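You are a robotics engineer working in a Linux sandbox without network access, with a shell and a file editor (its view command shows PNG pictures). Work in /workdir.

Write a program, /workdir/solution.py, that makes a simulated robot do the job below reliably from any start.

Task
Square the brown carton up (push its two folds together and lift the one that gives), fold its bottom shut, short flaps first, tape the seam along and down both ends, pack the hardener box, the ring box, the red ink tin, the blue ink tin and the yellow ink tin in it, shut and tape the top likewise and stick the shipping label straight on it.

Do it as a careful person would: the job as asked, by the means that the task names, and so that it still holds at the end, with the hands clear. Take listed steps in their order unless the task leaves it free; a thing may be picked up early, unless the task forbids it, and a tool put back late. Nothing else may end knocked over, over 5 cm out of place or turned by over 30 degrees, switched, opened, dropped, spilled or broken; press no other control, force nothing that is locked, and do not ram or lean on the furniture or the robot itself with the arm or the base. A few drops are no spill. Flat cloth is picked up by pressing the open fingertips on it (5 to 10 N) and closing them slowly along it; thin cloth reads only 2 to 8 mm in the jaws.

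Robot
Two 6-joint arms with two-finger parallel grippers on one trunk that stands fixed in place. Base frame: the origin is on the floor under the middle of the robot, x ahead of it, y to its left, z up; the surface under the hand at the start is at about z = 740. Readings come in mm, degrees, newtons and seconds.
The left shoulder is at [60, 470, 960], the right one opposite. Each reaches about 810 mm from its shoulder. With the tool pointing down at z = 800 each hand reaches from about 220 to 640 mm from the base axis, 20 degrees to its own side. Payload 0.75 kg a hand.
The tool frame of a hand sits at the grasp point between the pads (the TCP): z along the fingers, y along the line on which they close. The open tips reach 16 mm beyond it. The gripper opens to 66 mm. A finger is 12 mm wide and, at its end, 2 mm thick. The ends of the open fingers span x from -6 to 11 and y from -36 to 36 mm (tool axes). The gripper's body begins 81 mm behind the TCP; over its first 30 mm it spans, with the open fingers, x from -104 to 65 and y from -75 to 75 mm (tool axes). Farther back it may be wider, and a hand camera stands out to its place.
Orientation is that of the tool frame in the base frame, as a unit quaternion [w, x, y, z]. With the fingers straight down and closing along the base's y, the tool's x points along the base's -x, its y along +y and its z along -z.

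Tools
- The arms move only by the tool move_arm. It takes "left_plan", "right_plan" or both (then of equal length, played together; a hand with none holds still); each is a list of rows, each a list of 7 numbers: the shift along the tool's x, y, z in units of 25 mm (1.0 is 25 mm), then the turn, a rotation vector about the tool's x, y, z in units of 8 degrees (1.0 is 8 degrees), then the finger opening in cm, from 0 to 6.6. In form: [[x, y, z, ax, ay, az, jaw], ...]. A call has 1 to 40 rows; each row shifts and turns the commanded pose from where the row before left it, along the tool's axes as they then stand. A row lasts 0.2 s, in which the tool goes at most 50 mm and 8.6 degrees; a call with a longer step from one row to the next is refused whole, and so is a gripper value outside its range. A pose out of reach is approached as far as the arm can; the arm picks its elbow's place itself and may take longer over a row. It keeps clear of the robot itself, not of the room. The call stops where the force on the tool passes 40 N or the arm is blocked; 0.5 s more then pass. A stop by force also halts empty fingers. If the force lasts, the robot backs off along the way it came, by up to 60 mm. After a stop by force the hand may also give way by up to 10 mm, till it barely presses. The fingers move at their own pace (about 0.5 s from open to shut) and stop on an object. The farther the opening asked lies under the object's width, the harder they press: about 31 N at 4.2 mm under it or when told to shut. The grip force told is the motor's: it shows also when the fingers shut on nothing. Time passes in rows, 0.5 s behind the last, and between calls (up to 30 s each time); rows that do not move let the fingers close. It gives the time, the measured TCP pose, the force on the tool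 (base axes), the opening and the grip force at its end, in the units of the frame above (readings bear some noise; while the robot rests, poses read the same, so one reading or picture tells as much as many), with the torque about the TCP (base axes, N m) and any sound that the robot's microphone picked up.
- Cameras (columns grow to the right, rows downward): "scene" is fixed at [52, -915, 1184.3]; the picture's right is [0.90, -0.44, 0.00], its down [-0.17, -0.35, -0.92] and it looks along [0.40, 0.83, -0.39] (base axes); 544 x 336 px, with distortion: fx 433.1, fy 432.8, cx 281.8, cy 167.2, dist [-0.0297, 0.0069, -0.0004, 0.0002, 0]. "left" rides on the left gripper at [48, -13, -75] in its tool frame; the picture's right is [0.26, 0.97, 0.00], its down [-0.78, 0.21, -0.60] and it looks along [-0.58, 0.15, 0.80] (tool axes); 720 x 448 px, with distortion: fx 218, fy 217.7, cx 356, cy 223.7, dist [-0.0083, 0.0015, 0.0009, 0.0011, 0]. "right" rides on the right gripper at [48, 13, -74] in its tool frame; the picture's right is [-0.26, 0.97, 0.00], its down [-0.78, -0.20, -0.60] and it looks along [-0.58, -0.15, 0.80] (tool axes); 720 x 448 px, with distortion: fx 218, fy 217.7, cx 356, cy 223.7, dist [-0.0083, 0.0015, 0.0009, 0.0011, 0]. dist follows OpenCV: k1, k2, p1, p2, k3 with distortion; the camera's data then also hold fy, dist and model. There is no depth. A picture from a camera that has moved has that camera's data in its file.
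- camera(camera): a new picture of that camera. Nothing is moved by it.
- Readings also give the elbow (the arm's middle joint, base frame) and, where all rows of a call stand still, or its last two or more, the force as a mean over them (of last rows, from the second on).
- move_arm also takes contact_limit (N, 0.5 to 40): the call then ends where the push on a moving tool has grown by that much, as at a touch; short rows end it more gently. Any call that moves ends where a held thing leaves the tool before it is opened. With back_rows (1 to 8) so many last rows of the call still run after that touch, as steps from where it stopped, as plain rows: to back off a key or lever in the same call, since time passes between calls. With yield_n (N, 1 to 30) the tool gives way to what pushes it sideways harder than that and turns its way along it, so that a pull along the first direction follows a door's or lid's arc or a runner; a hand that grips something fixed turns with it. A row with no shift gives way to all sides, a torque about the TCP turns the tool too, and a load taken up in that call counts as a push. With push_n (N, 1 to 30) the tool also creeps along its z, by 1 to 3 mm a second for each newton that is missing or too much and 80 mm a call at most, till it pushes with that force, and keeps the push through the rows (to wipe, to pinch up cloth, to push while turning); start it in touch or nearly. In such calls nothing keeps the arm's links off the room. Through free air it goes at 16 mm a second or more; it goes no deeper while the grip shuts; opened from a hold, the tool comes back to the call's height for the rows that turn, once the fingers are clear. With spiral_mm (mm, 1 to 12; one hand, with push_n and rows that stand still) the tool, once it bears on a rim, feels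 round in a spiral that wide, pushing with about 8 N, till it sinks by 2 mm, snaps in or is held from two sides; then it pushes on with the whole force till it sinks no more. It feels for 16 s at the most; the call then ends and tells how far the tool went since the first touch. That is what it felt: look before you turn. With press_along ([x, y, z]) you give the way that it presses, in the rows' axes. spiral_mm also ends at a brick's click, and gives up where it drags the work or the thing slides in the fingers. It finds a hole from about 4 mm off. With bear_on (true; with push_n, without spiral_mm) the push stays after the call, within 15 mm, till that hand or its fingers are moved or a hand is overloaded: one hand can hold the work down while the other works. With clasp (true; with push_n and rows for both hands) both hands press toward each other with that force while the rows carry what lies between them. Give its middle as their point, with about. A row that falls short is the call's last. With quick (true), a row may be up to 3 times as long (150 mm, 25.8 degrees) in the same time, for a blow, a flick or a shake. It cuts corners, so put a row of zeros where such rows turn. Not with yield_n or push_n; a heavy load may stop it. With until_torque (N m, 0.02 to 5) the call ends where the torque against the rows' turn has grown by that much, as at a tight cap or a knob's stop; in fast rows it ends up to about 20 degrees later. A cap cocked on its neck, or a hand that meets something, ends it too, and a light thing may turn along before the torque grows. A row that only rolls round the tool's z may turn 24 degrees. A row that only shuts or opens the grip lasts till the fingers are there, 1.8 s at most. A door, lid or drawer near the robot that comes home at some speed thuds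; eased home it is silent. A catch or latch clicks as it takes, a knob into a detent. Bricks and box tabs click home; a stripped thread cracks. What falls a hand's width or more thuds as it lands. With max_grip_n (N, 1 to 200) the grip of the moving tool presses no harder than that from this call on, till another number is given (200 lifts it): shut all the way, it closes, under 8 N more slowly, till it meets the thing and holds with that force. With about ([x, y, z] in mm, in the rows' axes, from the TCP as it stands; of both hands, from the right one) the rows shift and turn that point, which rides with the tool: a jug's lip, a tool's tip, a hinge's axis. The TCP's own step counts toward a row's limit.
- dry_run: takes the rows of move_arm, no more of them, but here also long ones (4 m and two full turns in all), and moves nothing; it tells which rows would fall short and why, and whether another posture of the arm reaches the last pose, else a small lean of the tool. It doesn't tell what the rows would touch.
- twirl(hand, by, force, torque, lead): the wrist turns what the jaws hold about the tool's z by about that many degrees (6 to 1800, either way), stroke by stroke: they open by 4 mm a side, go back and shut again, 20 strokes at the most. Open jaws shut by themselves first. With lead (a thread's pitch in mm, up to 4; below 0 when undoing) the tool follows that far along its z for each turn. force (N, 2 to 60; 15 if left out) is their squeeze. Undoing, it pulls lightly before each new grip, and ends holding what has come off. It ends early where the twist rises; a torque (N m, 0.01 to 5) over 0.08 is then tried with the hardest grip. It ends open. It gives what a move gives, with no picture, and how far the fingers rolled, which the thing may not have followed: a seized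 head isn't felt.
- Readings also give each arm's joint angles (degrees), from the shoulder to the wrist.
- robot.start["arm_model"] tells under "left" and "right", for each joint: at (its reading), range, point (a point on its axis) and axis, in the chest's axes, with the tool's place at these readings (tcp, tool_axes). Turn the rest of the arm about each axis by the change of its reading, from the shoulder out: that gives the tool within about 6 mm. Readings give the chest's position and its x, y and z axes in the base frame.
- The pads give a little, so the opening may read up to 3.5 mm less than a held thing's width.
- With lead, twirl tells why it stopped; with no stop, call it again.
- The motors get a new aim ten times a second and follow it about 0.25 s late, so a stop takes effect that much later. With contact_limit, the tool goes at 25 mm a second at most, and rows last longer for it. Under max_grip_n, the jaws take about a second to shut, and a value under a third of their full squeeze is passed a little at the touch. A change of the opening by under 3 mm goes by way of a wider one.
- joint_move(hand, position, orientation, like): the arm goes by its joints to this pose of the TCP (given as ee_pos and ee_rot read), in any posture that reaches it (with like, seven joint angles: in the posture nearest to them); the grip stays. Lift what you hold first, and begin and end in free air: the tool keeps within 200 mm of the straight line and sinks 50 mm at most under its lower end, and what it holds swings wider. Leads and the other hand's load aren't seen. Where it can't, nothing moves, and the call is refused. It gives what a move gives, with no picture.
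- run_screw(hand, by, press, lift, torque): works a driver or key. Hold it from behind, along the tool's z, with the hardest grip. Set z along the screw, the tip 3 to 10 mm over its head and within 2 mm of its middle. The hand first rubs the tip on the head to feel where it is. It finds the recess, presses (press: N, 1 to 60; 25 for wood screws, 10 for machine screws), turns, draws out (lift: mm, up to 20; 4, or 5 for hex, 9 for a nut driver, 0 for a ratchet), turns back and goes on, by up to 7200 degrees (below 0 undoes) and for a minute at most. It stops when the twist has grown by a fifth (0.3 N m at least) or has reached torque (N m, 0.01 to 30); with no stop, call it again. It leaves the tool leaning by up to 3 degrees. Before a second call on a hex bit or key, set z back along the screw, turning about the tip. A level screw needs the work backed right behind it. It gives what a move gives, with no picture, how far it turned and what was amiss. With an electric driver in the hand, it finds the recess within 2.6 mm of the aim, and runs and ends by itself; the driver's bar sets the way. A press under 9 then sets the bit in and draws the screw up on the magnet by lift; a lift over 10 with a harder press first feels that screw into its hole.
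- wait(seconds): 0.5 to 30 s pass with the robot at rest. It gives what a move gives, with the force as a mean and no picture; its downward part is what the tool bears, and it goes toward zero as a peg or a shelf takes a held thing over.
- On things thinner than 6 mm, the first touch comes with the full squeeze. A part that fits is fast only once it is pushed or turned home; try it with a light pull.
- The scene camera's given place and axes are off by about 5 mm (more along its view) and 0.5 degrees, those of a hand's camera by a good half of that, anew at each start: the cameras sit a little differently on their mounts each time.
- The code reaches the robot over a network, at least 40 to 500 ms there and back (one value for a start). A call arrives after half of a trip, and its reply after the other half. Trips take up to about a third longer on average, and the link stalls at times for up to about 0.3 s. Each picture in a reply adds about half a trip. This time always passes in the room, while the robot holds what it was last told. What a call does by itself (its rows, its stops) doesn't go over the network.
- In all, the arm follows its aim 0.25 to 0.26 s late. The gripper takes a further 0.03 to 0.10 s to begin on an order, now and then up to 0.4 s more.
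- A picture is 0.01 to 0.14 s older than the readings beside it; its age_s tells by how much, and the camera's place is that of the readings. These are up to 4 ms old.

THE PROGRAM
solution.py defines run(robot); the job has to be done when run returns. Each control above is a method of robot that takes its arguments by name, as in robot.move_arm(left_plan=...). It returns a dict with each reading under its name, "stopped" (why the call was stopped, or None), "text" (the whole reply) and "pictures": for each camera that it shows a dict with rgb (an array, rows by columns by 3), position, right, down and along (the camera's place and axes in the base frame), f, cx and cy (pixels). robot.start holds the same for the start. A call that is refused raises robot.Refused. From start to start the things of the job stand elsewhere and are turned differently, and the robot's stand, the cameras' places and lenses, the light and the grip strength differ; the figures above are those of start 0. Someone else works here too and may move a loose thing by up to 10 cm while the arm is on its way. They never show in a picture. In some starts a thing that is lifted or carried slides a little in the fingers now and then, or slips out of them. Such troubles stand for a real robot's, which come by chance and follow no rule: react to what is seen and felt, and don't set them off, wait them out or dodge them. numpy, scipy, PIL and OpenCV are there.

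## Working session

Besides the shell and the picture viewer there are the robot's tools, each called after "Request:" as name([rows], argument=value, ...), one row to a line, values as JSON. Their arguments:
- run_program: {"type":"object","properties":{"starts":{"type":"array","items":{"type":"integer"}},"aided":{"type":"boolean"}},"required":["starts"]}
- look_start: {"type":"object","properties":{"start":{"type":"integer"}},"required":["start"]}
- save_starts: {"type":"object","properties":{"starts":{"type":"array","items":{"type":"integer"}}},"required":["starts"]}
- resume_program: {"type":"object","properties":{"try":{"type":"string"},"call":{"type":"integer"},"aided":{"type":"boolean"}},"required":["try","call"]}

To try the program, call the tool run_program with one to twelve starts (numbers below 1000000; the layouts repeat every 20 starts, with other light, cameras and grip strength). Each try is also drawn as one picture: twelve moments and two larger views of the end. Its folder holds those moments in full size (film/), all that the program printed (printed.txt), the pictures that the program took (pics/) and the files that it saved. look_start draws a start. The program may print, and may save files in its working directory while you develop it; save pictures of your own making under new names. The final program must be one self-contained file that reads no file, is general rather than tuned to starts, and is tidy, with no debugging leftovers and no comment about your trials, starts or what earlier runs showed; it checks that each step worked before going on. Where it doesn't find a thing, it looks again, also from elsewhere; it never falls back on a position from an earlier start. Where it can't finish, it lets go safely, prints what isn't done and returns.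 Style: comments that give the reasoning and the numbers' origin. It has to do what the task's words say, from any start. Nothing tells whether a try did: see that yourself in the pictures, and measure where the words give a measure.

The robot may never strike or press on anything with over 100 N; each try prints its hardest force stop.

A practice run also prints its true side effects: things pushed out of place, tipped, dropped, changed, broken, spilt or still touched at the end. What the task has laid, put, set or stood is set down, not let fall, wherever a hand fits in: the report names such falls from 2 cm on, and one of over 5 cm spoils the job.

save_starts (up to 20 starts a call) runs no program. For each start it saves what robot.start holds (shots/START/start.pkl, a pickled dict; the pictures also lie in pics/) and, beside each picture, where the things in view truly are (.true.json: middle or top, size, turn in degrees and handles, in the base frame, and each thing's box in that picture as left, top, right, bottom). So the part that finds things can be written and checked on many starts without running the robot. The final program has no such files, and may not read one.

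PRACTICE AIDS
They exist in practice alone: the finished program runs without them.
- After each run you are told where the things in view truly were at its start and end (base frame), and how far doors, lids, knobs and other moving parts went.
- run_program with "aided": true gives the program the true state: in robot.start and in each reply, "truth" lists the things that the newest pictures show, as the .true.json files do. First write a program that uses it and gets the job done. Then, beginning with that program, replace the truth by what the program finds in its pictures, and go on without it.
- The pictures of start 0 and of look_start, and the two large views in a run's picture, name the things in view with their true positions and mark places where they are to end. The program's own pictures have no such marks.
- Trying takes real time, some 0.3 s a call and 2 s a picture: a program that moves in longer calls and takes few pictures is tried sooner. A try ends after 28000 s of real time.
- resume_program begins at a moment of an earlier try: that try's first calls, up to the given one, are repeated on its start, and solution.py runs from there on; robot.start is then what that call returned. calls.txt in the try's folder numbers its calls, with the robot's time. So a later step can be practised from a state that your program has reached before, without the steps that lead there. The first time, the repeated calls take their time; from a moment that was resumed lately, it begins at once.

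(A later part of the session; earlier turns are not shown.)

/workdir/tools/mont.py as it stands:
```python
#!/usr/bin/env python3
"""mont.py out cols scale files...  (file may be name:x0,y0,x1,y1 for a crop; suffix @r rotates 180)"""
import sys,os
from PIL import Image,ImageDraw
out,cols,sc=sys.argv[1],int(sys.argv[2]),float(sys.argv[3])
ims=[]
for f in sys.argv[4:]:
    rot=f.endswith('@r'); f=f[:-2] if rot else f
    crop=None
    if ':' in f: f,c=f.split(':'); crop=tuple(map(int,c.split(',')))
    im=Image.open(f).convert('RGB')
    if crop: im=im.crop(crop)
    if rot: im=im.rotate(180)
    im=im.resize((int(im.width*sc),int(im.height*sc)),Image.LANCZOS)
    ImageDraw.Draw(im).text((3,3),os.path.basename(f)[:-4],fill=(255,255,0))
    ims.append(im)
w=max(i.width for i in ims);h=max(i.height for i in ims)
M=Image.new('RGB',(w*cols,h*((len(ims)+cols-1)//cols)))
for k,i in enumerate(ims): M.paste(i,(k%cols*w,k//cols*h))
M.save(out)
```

```bash
cd /workdir && cat src/g_things.py && sed -n 130,255p src/h_survey.py
```

```text
# ----------------------------------------------------------------------------------------------
# The things on the table
# ----------------------------------------------------------------------------------------------

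def slab(x, y, z):
    return corners(block(Pose(), x, y, z))


def flat_solids():
    """The flat carton. Its frame sits on the table under the middle of the front wall, x from the
    left fold (-110) to the right one (270). The two end walls slope by 2 degrees. Its dark cut
    edges make it look 0.8 mm larger all round than it is."""
    solids, rim = [], 0.8 * CUBE * (1, 1, 0)
    for left, length, z, rise, hinge in ((-110, 220, 0, 0, LONG_HINGE), (50, 220, 8.8, 0, LONG_HINGE),
                                         (-110, 160, 3.5, 5.3, SHORT_HINGE), (110, 160, 0, 5.3, SHORT_HINGE)):
        frame = Pose((left, 0, z), rot_y(-atan2(rise, length)))
        solids += [frame @ (slab((0, length), (-hinge, hinge), (0, BOARD)) + rim),
                   frame @ (slab((BOARD, length - BOARD), (-hinge - FLAP, hinge + FLAP), (0, BOARD)) + rim)]
    return solids


FLAT = flat_solids()


class Thing:
    """A rigid thing. `looks` lists its paints, each with the solids that wear it; `body` lists
    the extents of the blocks that it fills, in the frame `lean`; `cue` is a stricter paint to
    search the table for. Its frame sits under it, on what it stands on."""

    sure = 0.4      # the share of its outline that must be seen

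    def __init__(self, name, looks, body, yaws=(0,), cue=None, lean=Pose()):
        self.name, self.looks, self.body, self.yaws, self.cue, self.lean = name, looks, body, yaws, cue, lean
        self.pose = None

    @property
    def blocks(self):
        return [block(self.pose @ self.lean, *extents) for extents in self.body]

    @property
    def place(self):
        return vec(*self.pose.p[:2], self.pose.yaw)

    @property
    def size(self):
        return np.ptp(np.array(self.body, float), axis=(0, 2))

    def parts(self, views, pose):
        """Its looks, each with the views that can show it when it lies at about a pose."""
        return [(views, *look) for look in self.looks]

    def fitted(self, views, pose, blocks=(), spread=(15, 15, 0, 0, 0, 10), **options):
        """Its pose near a given one, and how well that agrees with the views. `spread` is how far
        it may lie off along and about the base's axes."""
        spread = np.array(spread, float) * [1, 1, 1, 1, 1, len(self.yaws) > 1]
        free, looks = spread > 0, self.parts(views, pose)

        def placed(numbers):
            change = np.zeros(6)
            change[free] = numbers
            return pose.moved(change[:3]).turned(from_rotvec(change[3:]))

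        def parts(numbers):
            return [(seeing, paint, [placed(numbers) @ solid for solid in solids]) for seeing, paint, solids in looks]

        numbers, agreement = fit(parts, np.zeros(free.sum()), spread[free], [STAND_BLOCK, *blocks], **options)
        return placed(numbers), agreement

    def sought(self, views, blocks=(), **area):
        """Its pose anywhere in an area of the table, and how well that agrees with the views."""
        paint, solids = self.looks[0]
        height = np.mean([solid[:, 2].max() if np.ptp(solid[:, 2]) < 50 else solid[:, 2].mean() for solid in solids])
        place, _ = Plan(views, self.cue or paint, TABLE + height, blocks=blocks, **area).match(solids, self.yaws, rim=12)
        return self.fitted(views, on_table(*place), blocks, reaches=(15, 9, 5, 4))


def flat_carton():
    return Thing("carton", [("card", FLAT)], [((-110, 270), (-130.5, 130.5), (0, 12.3))], range(-180, 0, 3))


def small_box(name, paint, length, width, height):
    extents = (-length / 2, length / 2), (-width / 2, width / 2), (0, height)
    return Thing(name, [(paint, [slab(*extents)])], [extents], range(-90, 90, 6))


def ink_tin(paint):
    """51 mm across and 40 high; its lid is coloured out to a radius of 22.5."""
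    body = [((-x, x), (-y, y), (0, 40)) for x, y in ((25.5, 10), (19.5, 19.5), (10, 25.5))]
    return Thing(f"{paint} ink tin", [(paint, [drum(0, 0, 22.5, [40])])], body, cue={"blue": "bright blue"}.get(paint))


HUB, ROLL = drum(-105.5, 59, 36.5, [55.3]), drum(-105.5, 59, 54.6, [7, 55.5])
# The gun's handle with its rounded edges, and the part of it that a hand that holds it sees.
HANDLE, HANDLE_FRONT = (np.vstack([corner + 4 * SPHERE for corner in slab((end, -166), (26.6, 40.4), (18.4, 40))])
                        for end in (-288, -250))


class TapeGun(Thing):
    """It lies on its side plate, with the roller over the origin and the handle toward -x."""

    sure = 0.68     # on a wrong side, its handle and a part of its roll give up to 0.58

    def __init__(self):
        body = [((-160, -51), (5, 113), (0, 58)), ((-292, -160), (23, 45), (0, 46)), ((-60, 12), (-12, 40), (0, 56))]
        super().__init__("tape gun", [("red", [HUB, HANDLE])], body, range(-180, 180, 5))

    def parts(self, views, pose):
        facing = [view for view in views if (pose.inv() @ view.pose.p)[2] > 75]
        return [(facing, "red", [HUB, HANDLE]), ([view for view in views if view not in facing], "red", [HANDLE]),
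                (views, "taped card", [ROLL, drum(0, 0, 12.5, [7, 55.5])])]

    def fitted(self, views, pose, blocks=(), **options):
        plate = [block(pose, x, y, (0, 3)) for x, y in (((-172, -70), (18, 74)), ((-70, 0), (3, 40)))]
        return super().fitted(views, pose, [*blocks, *plate], **options)

    def sought(self, views, blocks=(), **area):
        """After a fall it may lie on any side or lean on something. Then the places at which the
        views agree on red give the handle's line, and each way to lie along it is tried."""
        level, agreement = super().sought(views, blocks, **area)
        if agreement > self.sure:
            return level, agreement
        plans = [Plan(views, "red", TABLE + z, blocks=blocks, **area) for z in range(12, 170, 12)]
        red, options = np.vstack([plan.points[plan.image > 0.6] for plan in plans]), [(agreement, level)]
        if len(red) > 50:
            red = red[np.argsort(np.linalg.norm(red - np.median(red, 0), axis=1))[:-len(red) // 20]]
            line = np.linalg.svd(red - red.mean(0), full_matrices=False)[2][0]
            handle, end = Thing("handle", [("red", [HANDLE])], [], self.yaws), vec(-275, 34, 29)
            for along in (line, -line, line * (1, 1, 0), -line * (1, 1, 0)):
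                rough = touching(red[red @ along < np.percentile(red @ along, 15)].mean(0), axes(along, -Z) @ rot_y(-90), end)
                pose = handle.fitted(views, rough, blocks, spread=(40, 40, 40, 10, 10, 10), reaches=(40, 25, 15, 9))[0]
                for side in range(0, 360, 45 if along[2] else 90):
                    lying = touching(pose @ end, axes(pose.R[:, 0], -Z) @ rot_y(-90) @ rot_x(side), end)
                    for reaches in ((15, 9), (9, 5, 4)):
                        lying, agreement = self.fitted(views, lying, blocks, spread=(20, 20, 20, 8, 8, 8), reaches=reaches)
                    options.append((agreement, lying))
        note("gun options", [option[0] for option in options])
        return roomiest(options)[::-1]


def label_feeder():
    """The origin lies under the label's middle; the label's free end points along -y."""
    deck = [slab((-59, -38), (-27, 79), (75, 75)), slab((38, 59), (-27, 79), (75, 75)), slab((-59, 59), (57, 79), (75, 75))]
    return Thing("label feeder", [("dark", deck), ("light", [slab((-38, 38), (-57, 57), (75, 75))])],
                 [((-60, 60), (-33, 85), (0, 75)), ((-38, 38), (-57, -33), (73, 77))], range(-180, 180, 5))


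def leaflet():
    """A card that leans back by 28 degrees from the origin, known by its two lowest pictures."""
    face = Pose(R=rot_y(-62))
    pictures = [face @ slab((13, 80), (-148, -56), (0, 0)),
                face @ [(87, 115, 0), (67, 54, 0), (41, 54, 0), (14, 85, 0), (36, 146, 0), (62, 146, 0)]]
    return Thing("leaflet", [("taped card", pictures)], [((0, 305), (-210, 210), (-150, 5))], range(-30, 31, 4), lean=face)
            raise Trouble("the flat carton was not seen clearly")
        self.carton.pose, self.table = on_table(*place), table_corner(views)
        rig.left.fixtures = [*ROBOT_BLOCKS, block(self.table, (-900, 900), (WALL, WALL + 200), (0, 900))]
        # The gun and the red tin share a colour, as do the leaflet's pictures and the carton.
        left, right, back = dict(y=(-250, 560)), dict(x=(130, 850), y=(-850, -250)), dict(x=(place[0] + 170, 950))
        for thing, area in [(self.leaflet, back), (self.feeder, left), (self.gun, right), *[(i, left) for i in self.items]]:
            thing.pose, agreement = thing.sought(views, **area)
            if agreement < 0.35:
                self.find(thing, **area)
        self.gun_home = self.gun.pose

    def viewpoint(self, arm, target, azimuth, lean, distance, others=None, sight=None):
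        """Joint angles at which a hand's camera looks at a point, from about the given side."""
        options, blocks = [], self.blocks()
        for swerve, tilt, spin, nearer in product((0, -30, 30, -60, 60), (0, -15, 15), range(0, 360, 90), (0, 60)):
            R = attitude(lean + tilt, azimuth + swerve, azimuth + swerve + spin)
            R, way = (R, R @ SIGHT) if sight is None else (R @ axes(sight, X).T, R[:, 2])
            pose = touching(target - (distance - nearer) * way, R, arm.eye.p)
            room, q = ease(arm, [pose], blocks, held=arm.held, others=others)
            cost = (abs(swerve) + 2 * abs(tilt) + nearer / 2 + spin % 180 / 3 + np.abs(q - arm.q).max() / 5) / 20
            options.append((min(room, 20) - cost, q))
        return best(options, "look", -10)[0]

    def view_from(self, arm, target, azimuth, lean, distance):
        others = balls_of(self.rig.right if arm is self.rig.left else self.rig.left)
        travel(self.rig, self.blocks(), **{arm.side: self.viewpoint(arm, target, azimuth, lean, distance, others)})
        return self.rig.look(arm.side)

    def find(self, thing, **area):
        """Look for a thing from several sides, round where it was last seen."""
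        middle = thing.blocks[0][0].p
        arm = self.rig.left if middle[1] > -50 else self.rig.right
        area = area or dict(x=(middle[0] - 220, middle[0] + 220), y=(middle[1] - 300, middle[1] + 300))
        views, found = [self.rig.look("scene")] if arm is self.rig.right else [], []
        for swerve, lean in ((0, 30), (70, 30), (-70, 30), (0, 5), (140, 20)):
            with suppress(Trouble):
                views.append(self.view_from(arm, middle, homeward(arm, middle) + swerve, lean, 380))
                pose, agreement = thing.sought(views, self.blocks(thing), **area)
                note("find", (agreement, pose))
                found.append((agreement, pose))
                if agreement > thing.sure:
                    break
        if roomiest(found[-3:])[0] < min(thing.sure, 0.5):
            raise Trouble(f"the {thing.name} was not found")
        thing.pose = roomiest(found[-3:])[1]

    def stayed(self, thing, views, within=8.0):
        """Bring a thing's pose up to date from close by. False if it is not where it was."""
        before = thing.pose
        pose, agreement = thing.fitted(views, before, self.blocks(thing))
        note(thing.name, (agreement, pose.p - before.p))
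        if agreement < 0.4:
            self.find(thing)
            return False
        thing.pose = pose
        return np.linalg.norm(pose.p - before.p) < within and abs(wrap(pose.yaw - before.yaw)) < within

    def views_round(self, target, swerves=(0, 40), lean=40, distance=400):
        """Pictures of a point from all three cameras, the hands' so far round from their shoulders.
        A hand that holds the tape gun stays where it is."""
        rig, ends = self.rig, {}
        others = balls_of(rig.right) if rig.right.load else None
        for arm, swerve in zip(rig.arms.values(), swerves):
            if not arm.load:
                ends[arm.side] = self.viewpoint(arm, target, homeward(arm, target) + swerve, lean, distance, others)
                others = balls_of(arm, ends[arm.side])
        travel(rig, self.blocks(), **ends)
        for arm in rig.arms.values():
            if arm.held is None and arm.jaw < OPEN:
                rig.grip(arm, OPEN)
        return [rig.look(camera) for camera in rig.mounts]

    def sight_carton(self, model, starts, spread, views=()):
        """Find the numbers, near one of the starts, for which model(numbers) is the carton as it
        now stands. Unless the given views show that, the hands go and look, and the place where they
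        see most card is tried too: the first two numbers shift the carton."""
        def solids(numbers):
            return [corners(part) for part in model(numbers).blocks]

        self.carton = model(starts[0])
        blocks = [STAND_BLOCK, *self.blocks(self.carton)]
        for swerves in (None, (0, 40), (-40, 80))[not views:]:
            if swerves:
                views = [*views, *self.views_round(self.carton.pose.p, swerves)]
                plan = Plan(views, "card", self.carton.pose.p[2], x=(130, 620), y=(-450, 450), blocks=blocks)
                middle = np.median(plan.points[plan.image > plan.image.max() - 0.4], axis=0)
                starts = [*starts, starts[-1] + np.pad((middle - model(starts[-1]).pose.p)[:2], (0, len(spread) - 2))]
            for rough, start in product((False, True), starts):
                guess = cover_best(views, "taped card", solids, start, 3 * np.array(spread)) if rough else start
                numbers, agreement = fit(lambda numbers: [(views, "taped card", solids(numbers))], guess, spread, blocks)
                note("carton", (agreement, numbers))
                if agreement > 0.62:
                    self.carton = model(numbers)
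                    return numbers
        raise Trouble("the carton does not stand as it should")

    def sight_standing(self, flaps=(3, 3, 3, 3), views=()):
        """Bring the standing carton up to date; `flaps` is how uncertain its upper flaps' angles are."""
        carton = self.carton

        def model(numbers):
            return carton.but(pose=Pose((*numbers[:2], carton.pose.p[2]), rot_z(numbers[2])),
                              shear=numbers[3], upper=numbers[4:])

        self.sight_carton(model, [[*carton.place, carton.shear, *carton.upper]], [20, 20, 8, 4, *flaps], views)
        tell("seen")
        return self.carton

    def carton_stayed(self, views=None):
        """A last look before the carton is touched, good to about 5 mm. False, with the carton
        found anew, if it is not where it was."""
        carton, views = self.carton, views or [self.rig.look(camera) for camera in self.rig.mounts]
        if isinstance(carton, Thing):
            return self.stayed(carton, views, within=13)

        def model(numbers):
            return carton.but(pose=carton.pose.moved([*numbers[:2], 0]).turned(rot_z(numbers[2])))

        numbers, agreement = fit(lambda numbers: [(views, "taped card", [corners(part) for part in model(numbers).blocks])],
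                                 np.zeros(3), [10, 10, 4], [STAND_BLOCK, *self.blocks(carton)], reaches=(15, 9, 5, 4))
        note("carton still", (agreement, numbers))
        if agreement > 0.45 and np.linalg.norm(numbers * (1, 1, 2)) < 8 or self.false_alarm:
            self.false_alarm = False
            return True
        self.false_alarm = np.linalg.norm(self.sight_carton(model, [np.zeros(3)], [30, 30, 8])) < 6
        return False
```

```bash
cd /workdir && cat src/d_room.py
```

```text
# ----------------------------------------------------------------------------------------------
# Clearance: the arms are sets of balls, everything else a set of blocks.
# ----------------------------------------------------------------------------------------------

def block(frame, x, y, z):
    """A block from its extents along a frame's axes, as (pose of its middle, half sizes)."""
    low, high = np.sort(np.array([x, y, z], float), axis=1).T
    return frame @ Pose((low + high) / 2), (high - low) / 2


TABLE_BLOCK = block(Pose(), (0, 1500), (-1500, 1500), (TABLE - 300, TABLE))
STAND_BLOCK = block(Pose(), (-300, 170), (-700, 700), (500, 833))
ROBOT_BLOCKS = [STAND_BLOCK, *(block(Pose(at), (-45, 45), (-45, 45), (-130, 0)) for at in SHOULDER.values())]


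def hand_balls(side, opening):
    """x, y, z and radius in the tool frame, measured in pictures of one hand by the other.
    The first FINGER_BALLS of them are the fingers."""
    balls = []
    for z, half_width, r in ((12, 7, 2.5), (3, 10, 4), (-10, 14, 6.5), (-28, 20, 10), (-52, 27, 14)):
        balls += [(a * (half_width - r), b * (opening / 2 + r), z, r) for a in (-1, 1) for b in (-1, 1)]
    balls += [(x, y, -86, 14) for x in (-7, 7) for y in np.linspace(-65, 65, 9)]
    balls += [(x, y, z, 16) for x, z in ((-99, -111), (-104, -119), (-76, -122), (-78, -129)) for y in (-11, 11)]
    balls += [(-52, 0, -125, 16), (-12, 0, -115, 33), (30, 0, -90, 12), (52, 13 * MIRROR[side], -82, 14),
              (0, 0, -160, 38), (0, 0, -HAND, 40)]
    return np.array(balls, float)


FINGER_BALLS = 20


def arm_balls(side, q, opening, held=None):
    """The balls of the hand, of what it holds and of the two links, in the base frame."""
    tool, points, _ = chain(side, q)
    balls = hand_balls(side, opening)
    if held is not None:
        balls = np.vstack([balls, held])
    links = np.vstack([np.linspace(points[3], points[2], 7)[1:], np.linspace(points[2], points[1], 6)[1:4]])
    return np.vstack([np.column_stack([tool @ balls[:, :3], balls[:, 3]]),
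                      np.column_stack([links, np.full(len(links), 40.0)])])


def gap_to_blocks(balls, blocks):
    if not blocks:
        return np.inf
    middles = np.array([pose.p for pose, _ in blocks])
    turns = np.array([pose.R for pose, _ in blocks])
    halves = np.array([half for _, half in blocks])
    beyond = np.abs((balls[None, :, :3] - middles[:, None]) @ turns) - halves[:, None]
    distance = np.linalg.norm(np.maximum(beyond, 0), axis=2) + np.minimum(beyond.max(2), 0)
    return (distance - balls[:, 3]).min()


LATTICE = np.array(list(product((-1, 0, 1), repeat=3)), float)


def gap_of_blocks(blocks, others):
    """Between two sets of blocks, judged at the corners and at the middles of edges and faces."""
    def specks(these):
        return np.pad(np.vstack([pose @ (LATTICE * half) for pose, half in these]), ((0, 0), (0, 1)))

    return min(gap_to_blocks(specks(blocks), others), gap_to_blocks(specks(others), blocks))


def gap_between(balls, others):
    distance = np.linalg.norm(balls[:, None, :3] - others[None, :, :3], axis=2)
    return (distance - balls[:, None, 3] - others[None, :, 3]).min()


def ease(arm, poses, blocks, opening=OPEN, held=None, touched=(), others=None, near=None):
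    """How freely an arm passes through tool poses: the least of its gaps (mm) and joint margins
    (degrees), with the joint angles at the first pose. The fingers may meet the `touched` blocks.
    Of the two wrist postures it takes the better, or the one nearest to `near`."""
    first = inverse(arm.side, poses[0], near)
    flipped = np.r_[first[:3], wrap(first[3] + 180), -first[4], wrap(first[5] + 180)]
    best = None
    for start in ([first, flipped] if near is None else [first]):
        track = [start]
        for pose in poses[1:]:
            q = inverse(arm.side, pose, track[-1])
            track.append(track[-1] + wrap(q - track[-1]))
        # With the wrist straight, its two rolls line up and must spin to follow a small turn.
        margin = min(min(joint_margin(q - arm.offsets) - 4, abs(q[4])) for q in track)
        if best is None or margin > best[0] + 10 or margin > best[0] < 10:
            best = margin, track
    room, track = best
    for q in track:
        if room < -30:
            break
        balls = arm_balls(arm.side, q, opening, held)
        room = min(room, gap_to_blocks(balls, [*arm.fixtures, *blocks]),
                   gap_to_blocks(balls[FINGER_BALLS:], [TABLE_BLOCK, *touched]))
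        if others is not None:
            room = min(room, gap_between(balls, others) - 10)
    return room, track[0]


# About how far the hand's farthest part goes (mm) for each degree of each joint.
SWEEP = vec(10, 10, 8, 3.5, 3.8, 2)


def in_range(q):
    return np.clip(q, JOINT_MIN + 14, JOINT_MAX - 6)


def route(start, end, gap, wanted=25.0):
    """Joint angles (one row for each arm) to pass on the way from start to end so that gap(q)
    stays over `wanted`; near the two ends it may be as small as it is there. Two trees of free
    moves grow till they meet, and the way through them is then pulled tight, joint by joint."""
    ends = [(q, gap(q) - 2) for q in (start, end)]
    if gap(end) < 0:
        raise Trouble("an arm has no room where it should go")

    def apart(a, b):
        return np.linalg.norm((a - b) * SWEEP, axis=-1).max(-1)

    def clear(q):
        return gap(q) >= min(wanted, *(there + 0.1 * apart(q, at) for at, there in ends))

    def reach(a, b):
        last = a
        for q in np.linspace(a, b, int(apart(a, b) / 15) + 2)[1:]:
            if not clear(q):
                return last, False
            last = q
        return b, True

    def tightened(way):
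        for part, k, joint in product((0.5, 1, 0.5, 0.3), range(1, len(way) - 1), np.ndindex(start.shape)):
            before, trial, after = way[k - 1], way[k].copy(), way[k + 1]
            slack = (before + after - 2 * trial)[joint] / 2
            trial[joint] += part * slack
            if abs(part * slack) > 3 and clear(trial) and reach(trial, before)[1] and reach(trial, after)[1]:
                way[k] = trial
        return way

    if reach(start, end)[1]:
        return [end]
    chance = np.random.default_rng(0)
    trees = [[start]], [[end]]
    for k in range(1500):
        spread = min(10 + k / 3, 90)
        aim = chance.uniform(in_range(np.minimum(start, end) - spread), in_range(np.maximum(start, end) + spread))
        for tree in (trees[k % 2], trees[1 - k % 2]):
            branch = tree[np.argmin(apart(np.array([branch[-1] for branch in tree]), aim))]
            aim, met = reach(branch[-1], aim)
            tree.append(branch + [aim])
        if met:
            rest, way = trees[0][-1][1:] + trees[1][-1][-2::-1], [start]
            while rest:
                skip = next((i for i in range(len(rest) - 1, 0, -1) if reach(way[-1], rest[i])[1]), 0)
                way.append(rest[skip])
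                rest = rest[skip + 1:]
            return tightened(way)[1:]
    raise Trouble("an arm finds no free way")


def balls_of(arm, q=None):
    q = arm.q if q is None else q
    return arm_balls(arm.side, q + arm.offsets, max(arm.jaw, arm.width), arm.held)


def travel(rig, blocks, **ends):
    """Take one or both arms through free air to poses or to joint angles."""
    arms = [rig.arms[side] for side in ends]
    end = np.array([arm.joints_for(e) if isinstance(e, Pose) else e for arm, e in zip(arms, ends.values())])
    resting = [balls_of(arm) for arm in rig.arms.values() if arm not in arms]
    blocks = [TABLE_BLOCK, *rig.left.fixtures, *blocks]

    def gap(joints):
        moving = [balls_of(arm, q) for arm, q in zip(arms, joints)]
        return min(gap_to_blocks(np.vstack(moving), blocks), gap_between(*moving, *resting) - 10)

    def follow(way):
        pace = dict(step=22, turn=4.5) if any(arm.load for arm in arms) else {}
        stopped = rig.move(**pace, **{side: [joints[k] for joints in way] for k, side in enumerate(ends)})
        if stopped:
            raise Trouble(f"an arm was stopped on its way ({stopped})")

    now, way = np.array([arm.goal_q for arm in arms]), []
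    for then in route(now, end, gap):
        # Rows cannot take a wrist through straight, so that bit is gone by the joints.
        bend = then[:, 4] - now[:, 4] + 1e-9
        straight, done = -now[:, 4] / bend, np.zeros((len(arms), 1))
        for k in np.argsort(straight):
            if 0 < straight[k] < 1:
                done = np.maximum(done, straight[k] - 7 / abs(bend[k]))
                follow([*way, now + done * (then - now)])
                done[k], way = min(straight[k] + 7 / abs(bend[k]), 1), []
                rig.by_joints(arms[k], (now + done * (then - now))[k])
        now, way = then, [*way, then]
    follow(way)


def attitude(lean, azimuth, spin):
    """The tool pointing down, its x turned to the heading `spin`, then leaned so that its body
    goes toward the heading `azimuth`."""
    return rot(heading(azimuth + 90), lean) @ axes(-Z, heading(spin))


def homeward(arm, point):
    """The heading from a point to an arm's shoulder."""
    return atan2(*(SHOULDER[arm.side] - point)[1::-1])


def touching(point, R, contact=TIP * Z):
    """The tool pose of orientation R that brings the tool's point `contact` to a place."""
    return Pose(point - R @ contact, R)


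def roomiest(options):
    """Of options that each begin with their room."""
    return max(options, key=lambda option: option[0], default=(-np.inf,))


def best(options, what, least=0.0):
    """What follows the room in the roomiest option."""
    choice = roomiest(options)
    note(what, choice)
    if choice[0] < least:
        raise Trouble(f"there is no room to {what}")
    return choice[1:]
```

```bash
cd /workdir && cat src/b_robot.py; ls runs | tail -20; ls runs/075_start3 | tail -30
```

```text
# ----------------------------------------------------------------------------------------------
# The arms
# ----------------------------------------------------------------------------------------------

SIDES = ("left", "right")
OPEN = 66.0
TIP = 16.0                      # the fingertips lie this far beyond the TCP
HEEL, TOE = vec(-3.5, 0, TIP), vec(8, 0, TIP)       # their two corners

# A joint stops short of its command by its friction (degrees, from command minus reading in slow
# free moves); the two lifting joints also hang a little below it.
FRICTION = vec(0.22, 0.6, 0.52, 0.15, 0.12, 0.35)
DROOP = vec(0, -0.2, -0.1, 0, 0, 0)
# Degrees that a joint gives per N m (command minus reading against the force, pushing on things).
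COMPLIANCE = vec(0.75, 0.28, 0.25, 0.55, 0.33, 3.0)


class Trouble(Exception):
    """A step could not be done."""


class Slipped(Trouble):
    """A thing has left the hand."""

    def __init__(self, thing):
        super().__init__(f"the {thing.name} slipped out of the hand")


def gravity_torques(side, q):
    """N m about each joint from the weight of three links of about 0.8 kg."""
    tool, points, joint_axes = chain(side, q)
    shoulder, elbow, wrist = points[1:4]
    middles = [(1, shoulder + 0.72 * (elbow - shoulder)), (2, elbow + 0.62 * (wrist - elbow)),
               (5, wrist + 0.5 * (tool.p - wrist))]
    torques = np.zeros(6)
    for last, middle in middles:
        about = (np.cross((middle - points) / 1000, -8.0 * Z) * joint_axes).sum(1)
        torques[:last + 1] += about[:last + 1]
    return torques


def camera_pose(picture):
    return Pose(picture["position"], axes(picture["along"], picture["right"]))


class Arm:
    """One arm. `pose` and `goal` are where the tool truly is and is meant to be; `aim` is the
    pose that the robot has been commanded, which leads the goal by the friction and by `bias`."""

    def __init__(self, side, reply):
        self.side = side
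        self.offsets = np.zeros(6)          # true joint angle minus reading
        self.sag = np.zeros(6)              # the same, per N m of the arm's weight
        self.base = Pose()                  # how the whole arm is off its given place
        self.bias = np.zeros(6)
        self.lead = np.zeros(6)
        self.touch_point = TIP * Z          # where the tool touches the work (tool frame)
        self.load, self.load_point = 0.0, np.zeros(3)
        self.held = None                    # balls round what the hand holds (tool frame)
        self.fixtures = ROBOT_BLOCKS        # what it must always keep clear of
        self.jaw = OPEN
        self.read(reply)
        self.restart()
        self.eye = self.aim.inv() @ camera_pose(reply["pictures"][side])

    def read(self, reply):
        """The tool's pose reads steadier than the joint angles, so these only pick the posture."""
        s = self.side
        tool = Pose(reply[s + "_ee_pos"], Rotation.from_quat(np.roll(reply[s + "_ee_rot"], -1)).as_matrix())
        angles = np.delete(np.array(reply[s + "_joint angles"], float), 2)
        off = forward(s, angles)
        twist = np.r_[np.degrees(tool.p - off.p) / 1000, rotvec(tool.R @ off.R.T)]
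        self.q = angles + np.linalg.pinv(jacobian(s, angles), 0.01) @ twist
        self.force = np.array(reply.get(s + "_mean force", reply[s + "_wrist_force"]), float)
        self.width = reply[s + "_width"]

    def restart(self):
        """After a stop the robot takes the measured pose as its command."""
        self.goal_q = self.q.copy()
        self.push = np.zeros(3)
        self.aim = forward(self.side, self.q)

    def error(self, q):
        return self.offsets + self.sag * gravity_torques(self.side, q)

    def true(self, q):
        return self.base @ forward(self.side, q + self.error(q))

    @property
    def pose(self):
        return self.true(self.q)

    @property
    def goal(self):
        return self.true(self.goal_q)

    def joints_for(self, pose, near=None):
        q = inverse(self.side, self.base.inv() @ pose, near)
        return q - self.error(q)

    def give(self, q, force, at):
        """How far the joints give when the tool's point `at` pushes with a force."""
        lever = forward(self.side, q).R @ at / 1000
        return COMPLIANCE * (jacobian(self.side, q).T @ np.r_[force, np.cross(lever, force)])

    def shortfall(self):
        """What the touch point lacks of its goal (mm), and the push that would make up for it."""
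        lack = self.goal @ self.touch_point - self.pose @ self.touch_point
        here = forward(self.side, self.q) @ self.touch_point
        yields = np.column_stack([forward(self.side, self.q + self.give(self.q, force, self.touch_point))
                                  @ self.touch_point - here for force in (X, Y, Z)])
        # The added 1 mm/N keeps the push small along a stretched arm, which hardly yields.
        return lack, np.linalg.solve(yields + np.eye(3), lack)

    def row_to(self, q, push):
        """The row that takes the command on to joint angles q, pushing with a force."""
        self.lead = np.clip(self.lead + 4 * (q - self.goal_q), -FRICTION, FRICTION)
        self.goal_q, self.push = q, push
        ahead = (self.lead + DROOP + self.bias + self.give(q, push, self.touch_point)
                 + self.give(q, self.load * Z, self.load_point))
        step = self.aim.inv() @ forward(self.side, q + ahead)
        step = Pose().toward(step, 1 / max(1, np.linalg.norm(step.p) / 49, np.linalg.norm(rotvec(step.R)) / 8.5))
        self.aim = self.aim @ step
        return [*map(float, step.p / 25), *map(float, rotvec(step.R) / 8), self.jaw / 10]


class Press(Pose):
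    """A goal at which the tool also pushes with a force (N, base axes)."""

    def __init__(self, pose, force):
        super().__init__(pose.p, pose.R)
        self.force = np.array(force, float)


class Swing:
    """A goal that is reached by turning the joints evenly, not along a straight line."""

    def __init__(self, pose, near=None):
        self.pose, self.near = pose, near


class Rig:
    def __init__(self, robot):
        self.robot = robot
        self.arms = {side: Arm(side, robot.start) for side in SIDES}
        self.left, self.right = self.arms["left"], self.arms["right"]
        self.mounts = {camera: Pose() for camera in (*SIDES, "scene")}      # true pose in the told one
        self.white = {camera: np.full(3, 200.0) for camera in self.mounts}  # the table's colour
        self.heard = ""

    def leg(self, arm, q, goal, count):
        """Joint angles of `count` rows from q to a goal."""
        parts = np.arange(1, count + 1) / count
        if isinstance(goal, Swing):
            goal = arm.joints_for(goal.pose, goal.near)
        if not isinstance(goal, Pose):
            return [q + part * (goal - q) for part in parts]
        start, track = arm.true(q), []
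        for part in parts:
            q = q + wrap(arm.joints_for(start.toward(goal, part), q) - q)
            # A joint that would go a little past its range waits at its end.
            within = np.clip(q, JOINT_MIN + 2, JOINT_MAX - 2)
            track.append(within if np.abs(within - q).max() < 15 else q)
        return track

    def move(self, left=None, right=None, step=36.0, turn=6.5, **options):
        """Take one or both hands through their goals together, by at most `step` mm and `turn`
        degrees a row (the rest up to the robot's 50 mm and 8.6 degrees is for the friction lead).
        Gives the reason if the robot stopped on the way."""
        ways = {self.arms[s]: w if isinstance(w, list) else [w]
                for s, w in zip(SIDES, (left, right)) if w is not None}
        tracks = {arm: [(arm.goal_q, arm.push)] for arm in ways}
        for k in range(max(map(len, ways.values()))):
            goals = {arm: way[min(k, len(way) - 1)] for arm, way in ways.items()}
            pushes = {arm: getattr(goal, "force", np.zeros(3)) for arm, goal in goals.items()}
            count = int(1 + max(np.linalg.norm(pushes[arm] - tracks[arm][-1][1]) for arm in ways) // 5)
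            while True:
                legs = {arm: self.leg(arm, tracks[arm][-1][0], goals[arm], count) for arm in ways}
                excess = 0.0
                for arm, leg in legs.items():
                    poses = [forward(arm.side, q) for q in [tracks[arm][-1][0]] + leg]
                    for a, b in zip(poses, poses[1:]):
                        excess = max(excess, np.linalg.norm(b.p - a.p) / step,
                                     np.linalg.norm(rotvec(a.R.T @ b.R)) / turn)
                if excess <= 1.02:
                    break
                count = max(count + 1, int(count * excess))
            for arm, leg in legs.items():
                tracks[arm] += zip(leg, np.linspace(tracks[arm][-1][1], pushes[arm], count + 1)[1:])
        for arm, track in tracks.items():
            worst = min((q for q, _ in track[1:]), key=joint_margin)
            if joint_margin(worst) < 0.5:
                raise Trouble(f"the {arm.side} arm does not reach that far")
        first = 1
        while first < len(track):
            stopped = self.send({arm: track[first:first + 40] for arm, track in tracks.items()}, options)
            if not stopped:
                first += 40
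            elif "left the tool" in stopped and all(arm.held is None for arm in tracks):
                # The robot also stops when a flap gives way between the jaws.
                first += int(re.search(r"row (\d+)", stopped)[1])
            else:
                return stopped
        return None

    def work(self, limit=8.0, within=5.0, step=10.0, **ways):
        """Like move, against work that resists: the arms yield by up to 7 mm a newton, so after
        each goal they push harder, by `limit` N at most, toward what they lack of it."""
        extra = {side: np.zeros(3) for side in ways}
        for goals in zip(*ways.values()):
            for _ in range(3):
                self.move(step=step, **{side: Press(goal, getattr(goal, "force", 0) + extra[side])
                                        for side, goal in zip(ways, goals)})
                worst = 0.0
                for side in ways:
                    lack, push = self.arms[side].shortfall()
                    worst = max(worst, np.linalg.norm(lack))
                    extra[side] += 0.9 * push
                    extra[side] /= max(1, np.linalg.norm(extra[side]) / limit)
                note("work", (worst, *extra.values()))
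                if worst < within:
                    break
        return worst

    def send(self, tracks, options):
        before = {arm: (arm.aim, arm.goal_q, arm.push) for arm in tracks}
        plans = {arm.side + "_plan": [arm.row_to(*row) for row in track] for arm, track in tracks.items()}
        try:
            reply = self.robot.move_arm(**plans, **options)
        except self.robot.Refused as refusal:
            for arm in tracks:
                arm.aim, arm.goal_q, arm.push = before[arm]
            raise Trouble(f"a move was refused ({refusal})")
        for arm in self.arms.values():
            arm.read(reply)
        self.heard += str(reply.get("heard", ""))
        stopped = reply["stopped"] or ("out of reach" if "out of reach" in reply["text"] else None)
        if stopped:
            for arm in self.arms.values():
                arm.restart()
        return stopped

    def by_joints(self, arm, q):
        aim = forward(arm.side, q)
        try:
            arm.read(self.robot.joint_move(hand=arm.side, position=aim.p.tolist(), like=np.insert(q, 2, 0).tolist(),
                                           orientation=np.roll(Rotation.from_matrix(aim.R).as_quat(), 1).tolist()))
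        except self.robot.Refused as refusal:
            raise Trouble(f"a move was refused ({refusal})")
        arm.aim, arm.goal_q = aim, q

    def stay(self, arm, rows=1, **options):
        return self.send({arm: [(arm.goal_q, arm.push)] * rows}, options)

    def settle(self, *arms, within=2.0, tries=2):
        """In free air: make up for what the joints still lack of their goal."""
        for _ in range(tries):
            off = [arm for arm in arms if np.linalg.norm(arm.pose.p - arm.goal.p) > within
                   or np.abs(arm.q - arm.goal_q).max() > 0.4 * within]
            if not off:
                return
            tracks = {}
            for arm in off:
                lack = arm.goal_q - arm.q
                arm.bias += 0.6 * np.clip(lack, -4, 4)
                tracks[arm] = [(arm.q + lack / 2, arm.push), (arm.goal_q, arm.push)]
                arm.goal_q = arm.q
            self.send(tracks, {})

    def grip(self, arm, opening, **options):
        arm.jaw = opening
        self.stay(arm, **options)
        return arm.width

    def look(self, camera):
        return View(self, camera, self.robot.camera(camera=camera)["pictures"][camera])
065_start29
065_start30
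066_start25
067_start29
068_start10
068_start3
069_start10
069_start3
070_start31
070_start32
070_start33
070_start34
071_start32
072_start32
073_start32
074_start31
075_start16
075_start3
075_start5
075_start8
c170_right.png
c172_right.png
c174_right.png
c178_right.png
c179_scene.png
c180_scene.png
c182_right.png
c184_right.png
c186_right.png
c188_right.png
c190_right.png
c194_right.png
c195_scene.png
c196_scene.png
c198_right.png
c200_right.png
c202_right.png
c204_right.png
c206_right.png
calls.txt
ck_fallen0.pkl
ck_fallen1.pkl
ck_survey.pkl
dev.txt
film
film.png
log.pkl
pics
printed.txt
solution.py
```

```bash
cd /workdir && cat exp/gd2.py; cat src/a_geom.py | sed -n 95,175p; ls runs/075_start3/c1[34]*; ls runs/075_start8/c0[89]*; python3 tools/mont.py tmp/m.png 3 0.7 runs/075_start3/c13[3-9]*.png runs/075_start3/c14[0-3]*.png
```

```text
Thing.but=lambda s,**k:s
def gtrue(tag):
    if MOCK: return
    rig=DEV['rig']; b=DEV['bench']; t=rig.robot.truth['red tape gun']; P=b.gun.pose
    say('GUN',tag,'true',t['centre'],t['yaw'],t['tilt'],'age',rig.robot.n-t['n'],'| err',P@vec(-141.5,46,29)-DEV['G']@vec(*t['centre']),'%.0f %.0f'%(P.yaw,np.degrees(np.arccos(P.R[2,2]))))
_find=Bench.find
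def _f(b,t,**a):
    _find(b,t,**a); gtrue('found')
Bench.find=_f
def main(bench):
    rig=bench.rig; arm=rig.right
    steps(bench,'survey','survey'); gtrue('start')
    rng=np.random.default_rng(int(bench.gun.pose.p[0]))
    for k in range(3):
        if not done(bench,take_gun): return
        c=Carton(Pose()).at(365,-85,-26)
        end=taping_room(bench,c,bench.gun_grip)[1]; q=arm.q+rng.uniform(0.3,0.8)*(end-arm.q)
        P=arm.true(q); P=P.moved(vec(-60,-40,max(0,820-(balls_of(arm,q)[:,2]).min())))
        if k==0 and bench.leaflet.pose.p[0]>660:
            P=roomiest((min(ease(arm,[P],bench.blocks(bench.gun),22,arm.held)[0],6)+x/1000,P) for x in range(560,680,10) for yaw in (80,95,110) for P in [on_table(x,-360,yaw,35)@Pose(TAIL*(-1,-1,0))@bench.gun_grip])[1]; q=None
        with suppress(Trouble): travel(rig,bench.blocks(bench.gun),right=arm.joints_for(P,q))
        rig.grip(arm,30); rig.stay(arm,3); rig.grip(arm,0)
        let_go(bench); checkpoint(f'fallen{k}')
    done(bench,tidy_up); gtrue('end')
        return Pose(-self.R.T @ self.p, self.R.T)

    def moved(self, shift):
        return Pose(self.p + shift, self.R)

    def ahead(self, mm):
        """Shifted along its own z: for a tool, along the fingers."""
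        return Pose(self.p + mm * self.R[:, 2], self.R)

    def turned(self, R, about=None):
        about = self.p if about is None else about
        return Pose(about + R @ (self.p - about), R @ self.R)

    def toward(self, other, part):
        return Pose(self.p + part * (other.p - self.p),
                    self.R @ from_rotvec(part * rotvec(self.R.T @ other.R)))

    @property
    def yaw(self):
        return atan2(self.R[1, 0], self.R[0, 0])


# Link lengths and joint ranges, as robot.start["arm_model"] gives them (its third joint is rigid).
UPPER_ARM = vec(59.55, 0, 300)
FOREARM = 300.0
HAND = 199.8
JOINT_MIN = vec(-175, -104, 2, -175, -105, -175)
JOINT_MAX = vec(175, 70, 178, 175, 126, 175)
SHOULDER = {"left": vec(60, 470, 960), "right": vec(60, -470, 960)}
MIRROR = {"left": -1.0, "right": 1.0}


def chain(side, q):
    """Tool pose, and a point on each joint's axis with that axis, at joint angles q."""
    s = MIRROR[side]
    R0 = rot_z(s * q[0])
    R1 = R0 @ rot_y(q[1])
    R2 = R1 @ rot_y(q[2])
    R3 = R2 @ rot_z(s * q[3])
    R5 = R3 @ rot_y(q[4]) @ rot_z(s * q[5])
    elbow = SHOULDER[side] + R1 @ UPPER_ARM
    wrist = elbow + FOREARM * R2[:, 2]
    points = np.array([SHOULDER[side], SHOULDER[side], elbow, wrist, wrist, wrist])
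    joint_axes = np.array([s * Z, R0[:, 1], R0[:, 1], s * R2[:, 2], R3[:, 1], s * R5[:, 2]])
    return Pose(wrist + HAND * R5[:, 2], R5), points, joint_axes


def forward(side, q):
    return chain(side, q)[0]


def jacobian(side, q):
    """Rows: the TCP's velocity (m) and spin per radian of each joint."""
    tool, points, joint_axes = chain(side, q)
    return np.vstack([np.cross(joint_axes, (tool.p - points) / 1000).T, joint_axes.T])


def inverse(side, pose, near=None):
    """Joint angles for a tool pose, elbow up. Of the two wrist postures it gives the one nearest
    to `near`, or the one with the wrist bent forward. Out of reach, the arm is stretched."""
    s = MIRROR[side]
    w = pose.p - HAND * pose.R[:, 2] - SHOULDER[side]
    bearing = atan2(w[1], w[0])
    upper, offset = np.linalg.norm(UPPER_ARM), atan2(UPPER_ARM[0], UPPER_ARM[2])
    bend = np.degrees(np.arccos(np.clip(
        (w @ w - upper ** 2 - FOREARM ** 2) / (2 * upper * FOREARM), -1, 1)))
    lean = atan2(np.hypot(w[0], w[1]), w[2]) - atan2(FOREARM * sin(bend), upper + FOREARM * cos(bend))
    arm = [s * bearing, lean - offset, bend + offset]
    M = (rot_z(bearing) @ rot_y(lean + bend)).T @ pose.R
    roll, pitch = atan2(M[1, 2], M[0, 2]), atan2(np.hypot(M[0, 2], M[1, 2]), M[2, 2])
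    spin = atan2(M[2, 1], -M[2, 0])
    postures = [vec(*arm, s * roll, pitch, s * spin),
                vec(*arm, wrap(s * roll + 180), -pitch, wrap(s * spin + 180))]
    if near is None:
        return postures[0]
    return min(postures, key=lambda q: np.abs(wrap(q - near)).sum())


def joint_margin(q):
    """Degrees to the nearest joint limit; the elbow's is where the arm is stretched (11.2)."""
    return min((q - JOINT_MIN).min(), (JOINT_MAX - q).min(), q[2] - 12.0)
runs/075_start3/c133_scene.png
runs/075_start3/c135_right.png
runs/075_start3/c137_right.png
runs/075_start3/c139_right.png
runs/075_start3/c141_right.png
runs/075_start3/c143_right.png
runs/075_start3/c146_right.png
runs/075_start3/c147_scene.png
runs/075_start3/c148_scene.png
runs/075_start8/c085_scene.png
runs/075_start8/c087_right.png
runs/075_start8/c089_right.png
runs/075_start8/c091_right.png
runs/075_start8/c093_right.png
runs/075_start8/c095_right.png
runs/075_start8/c098_right.png
runs/075_start8/c099_scene.png
```

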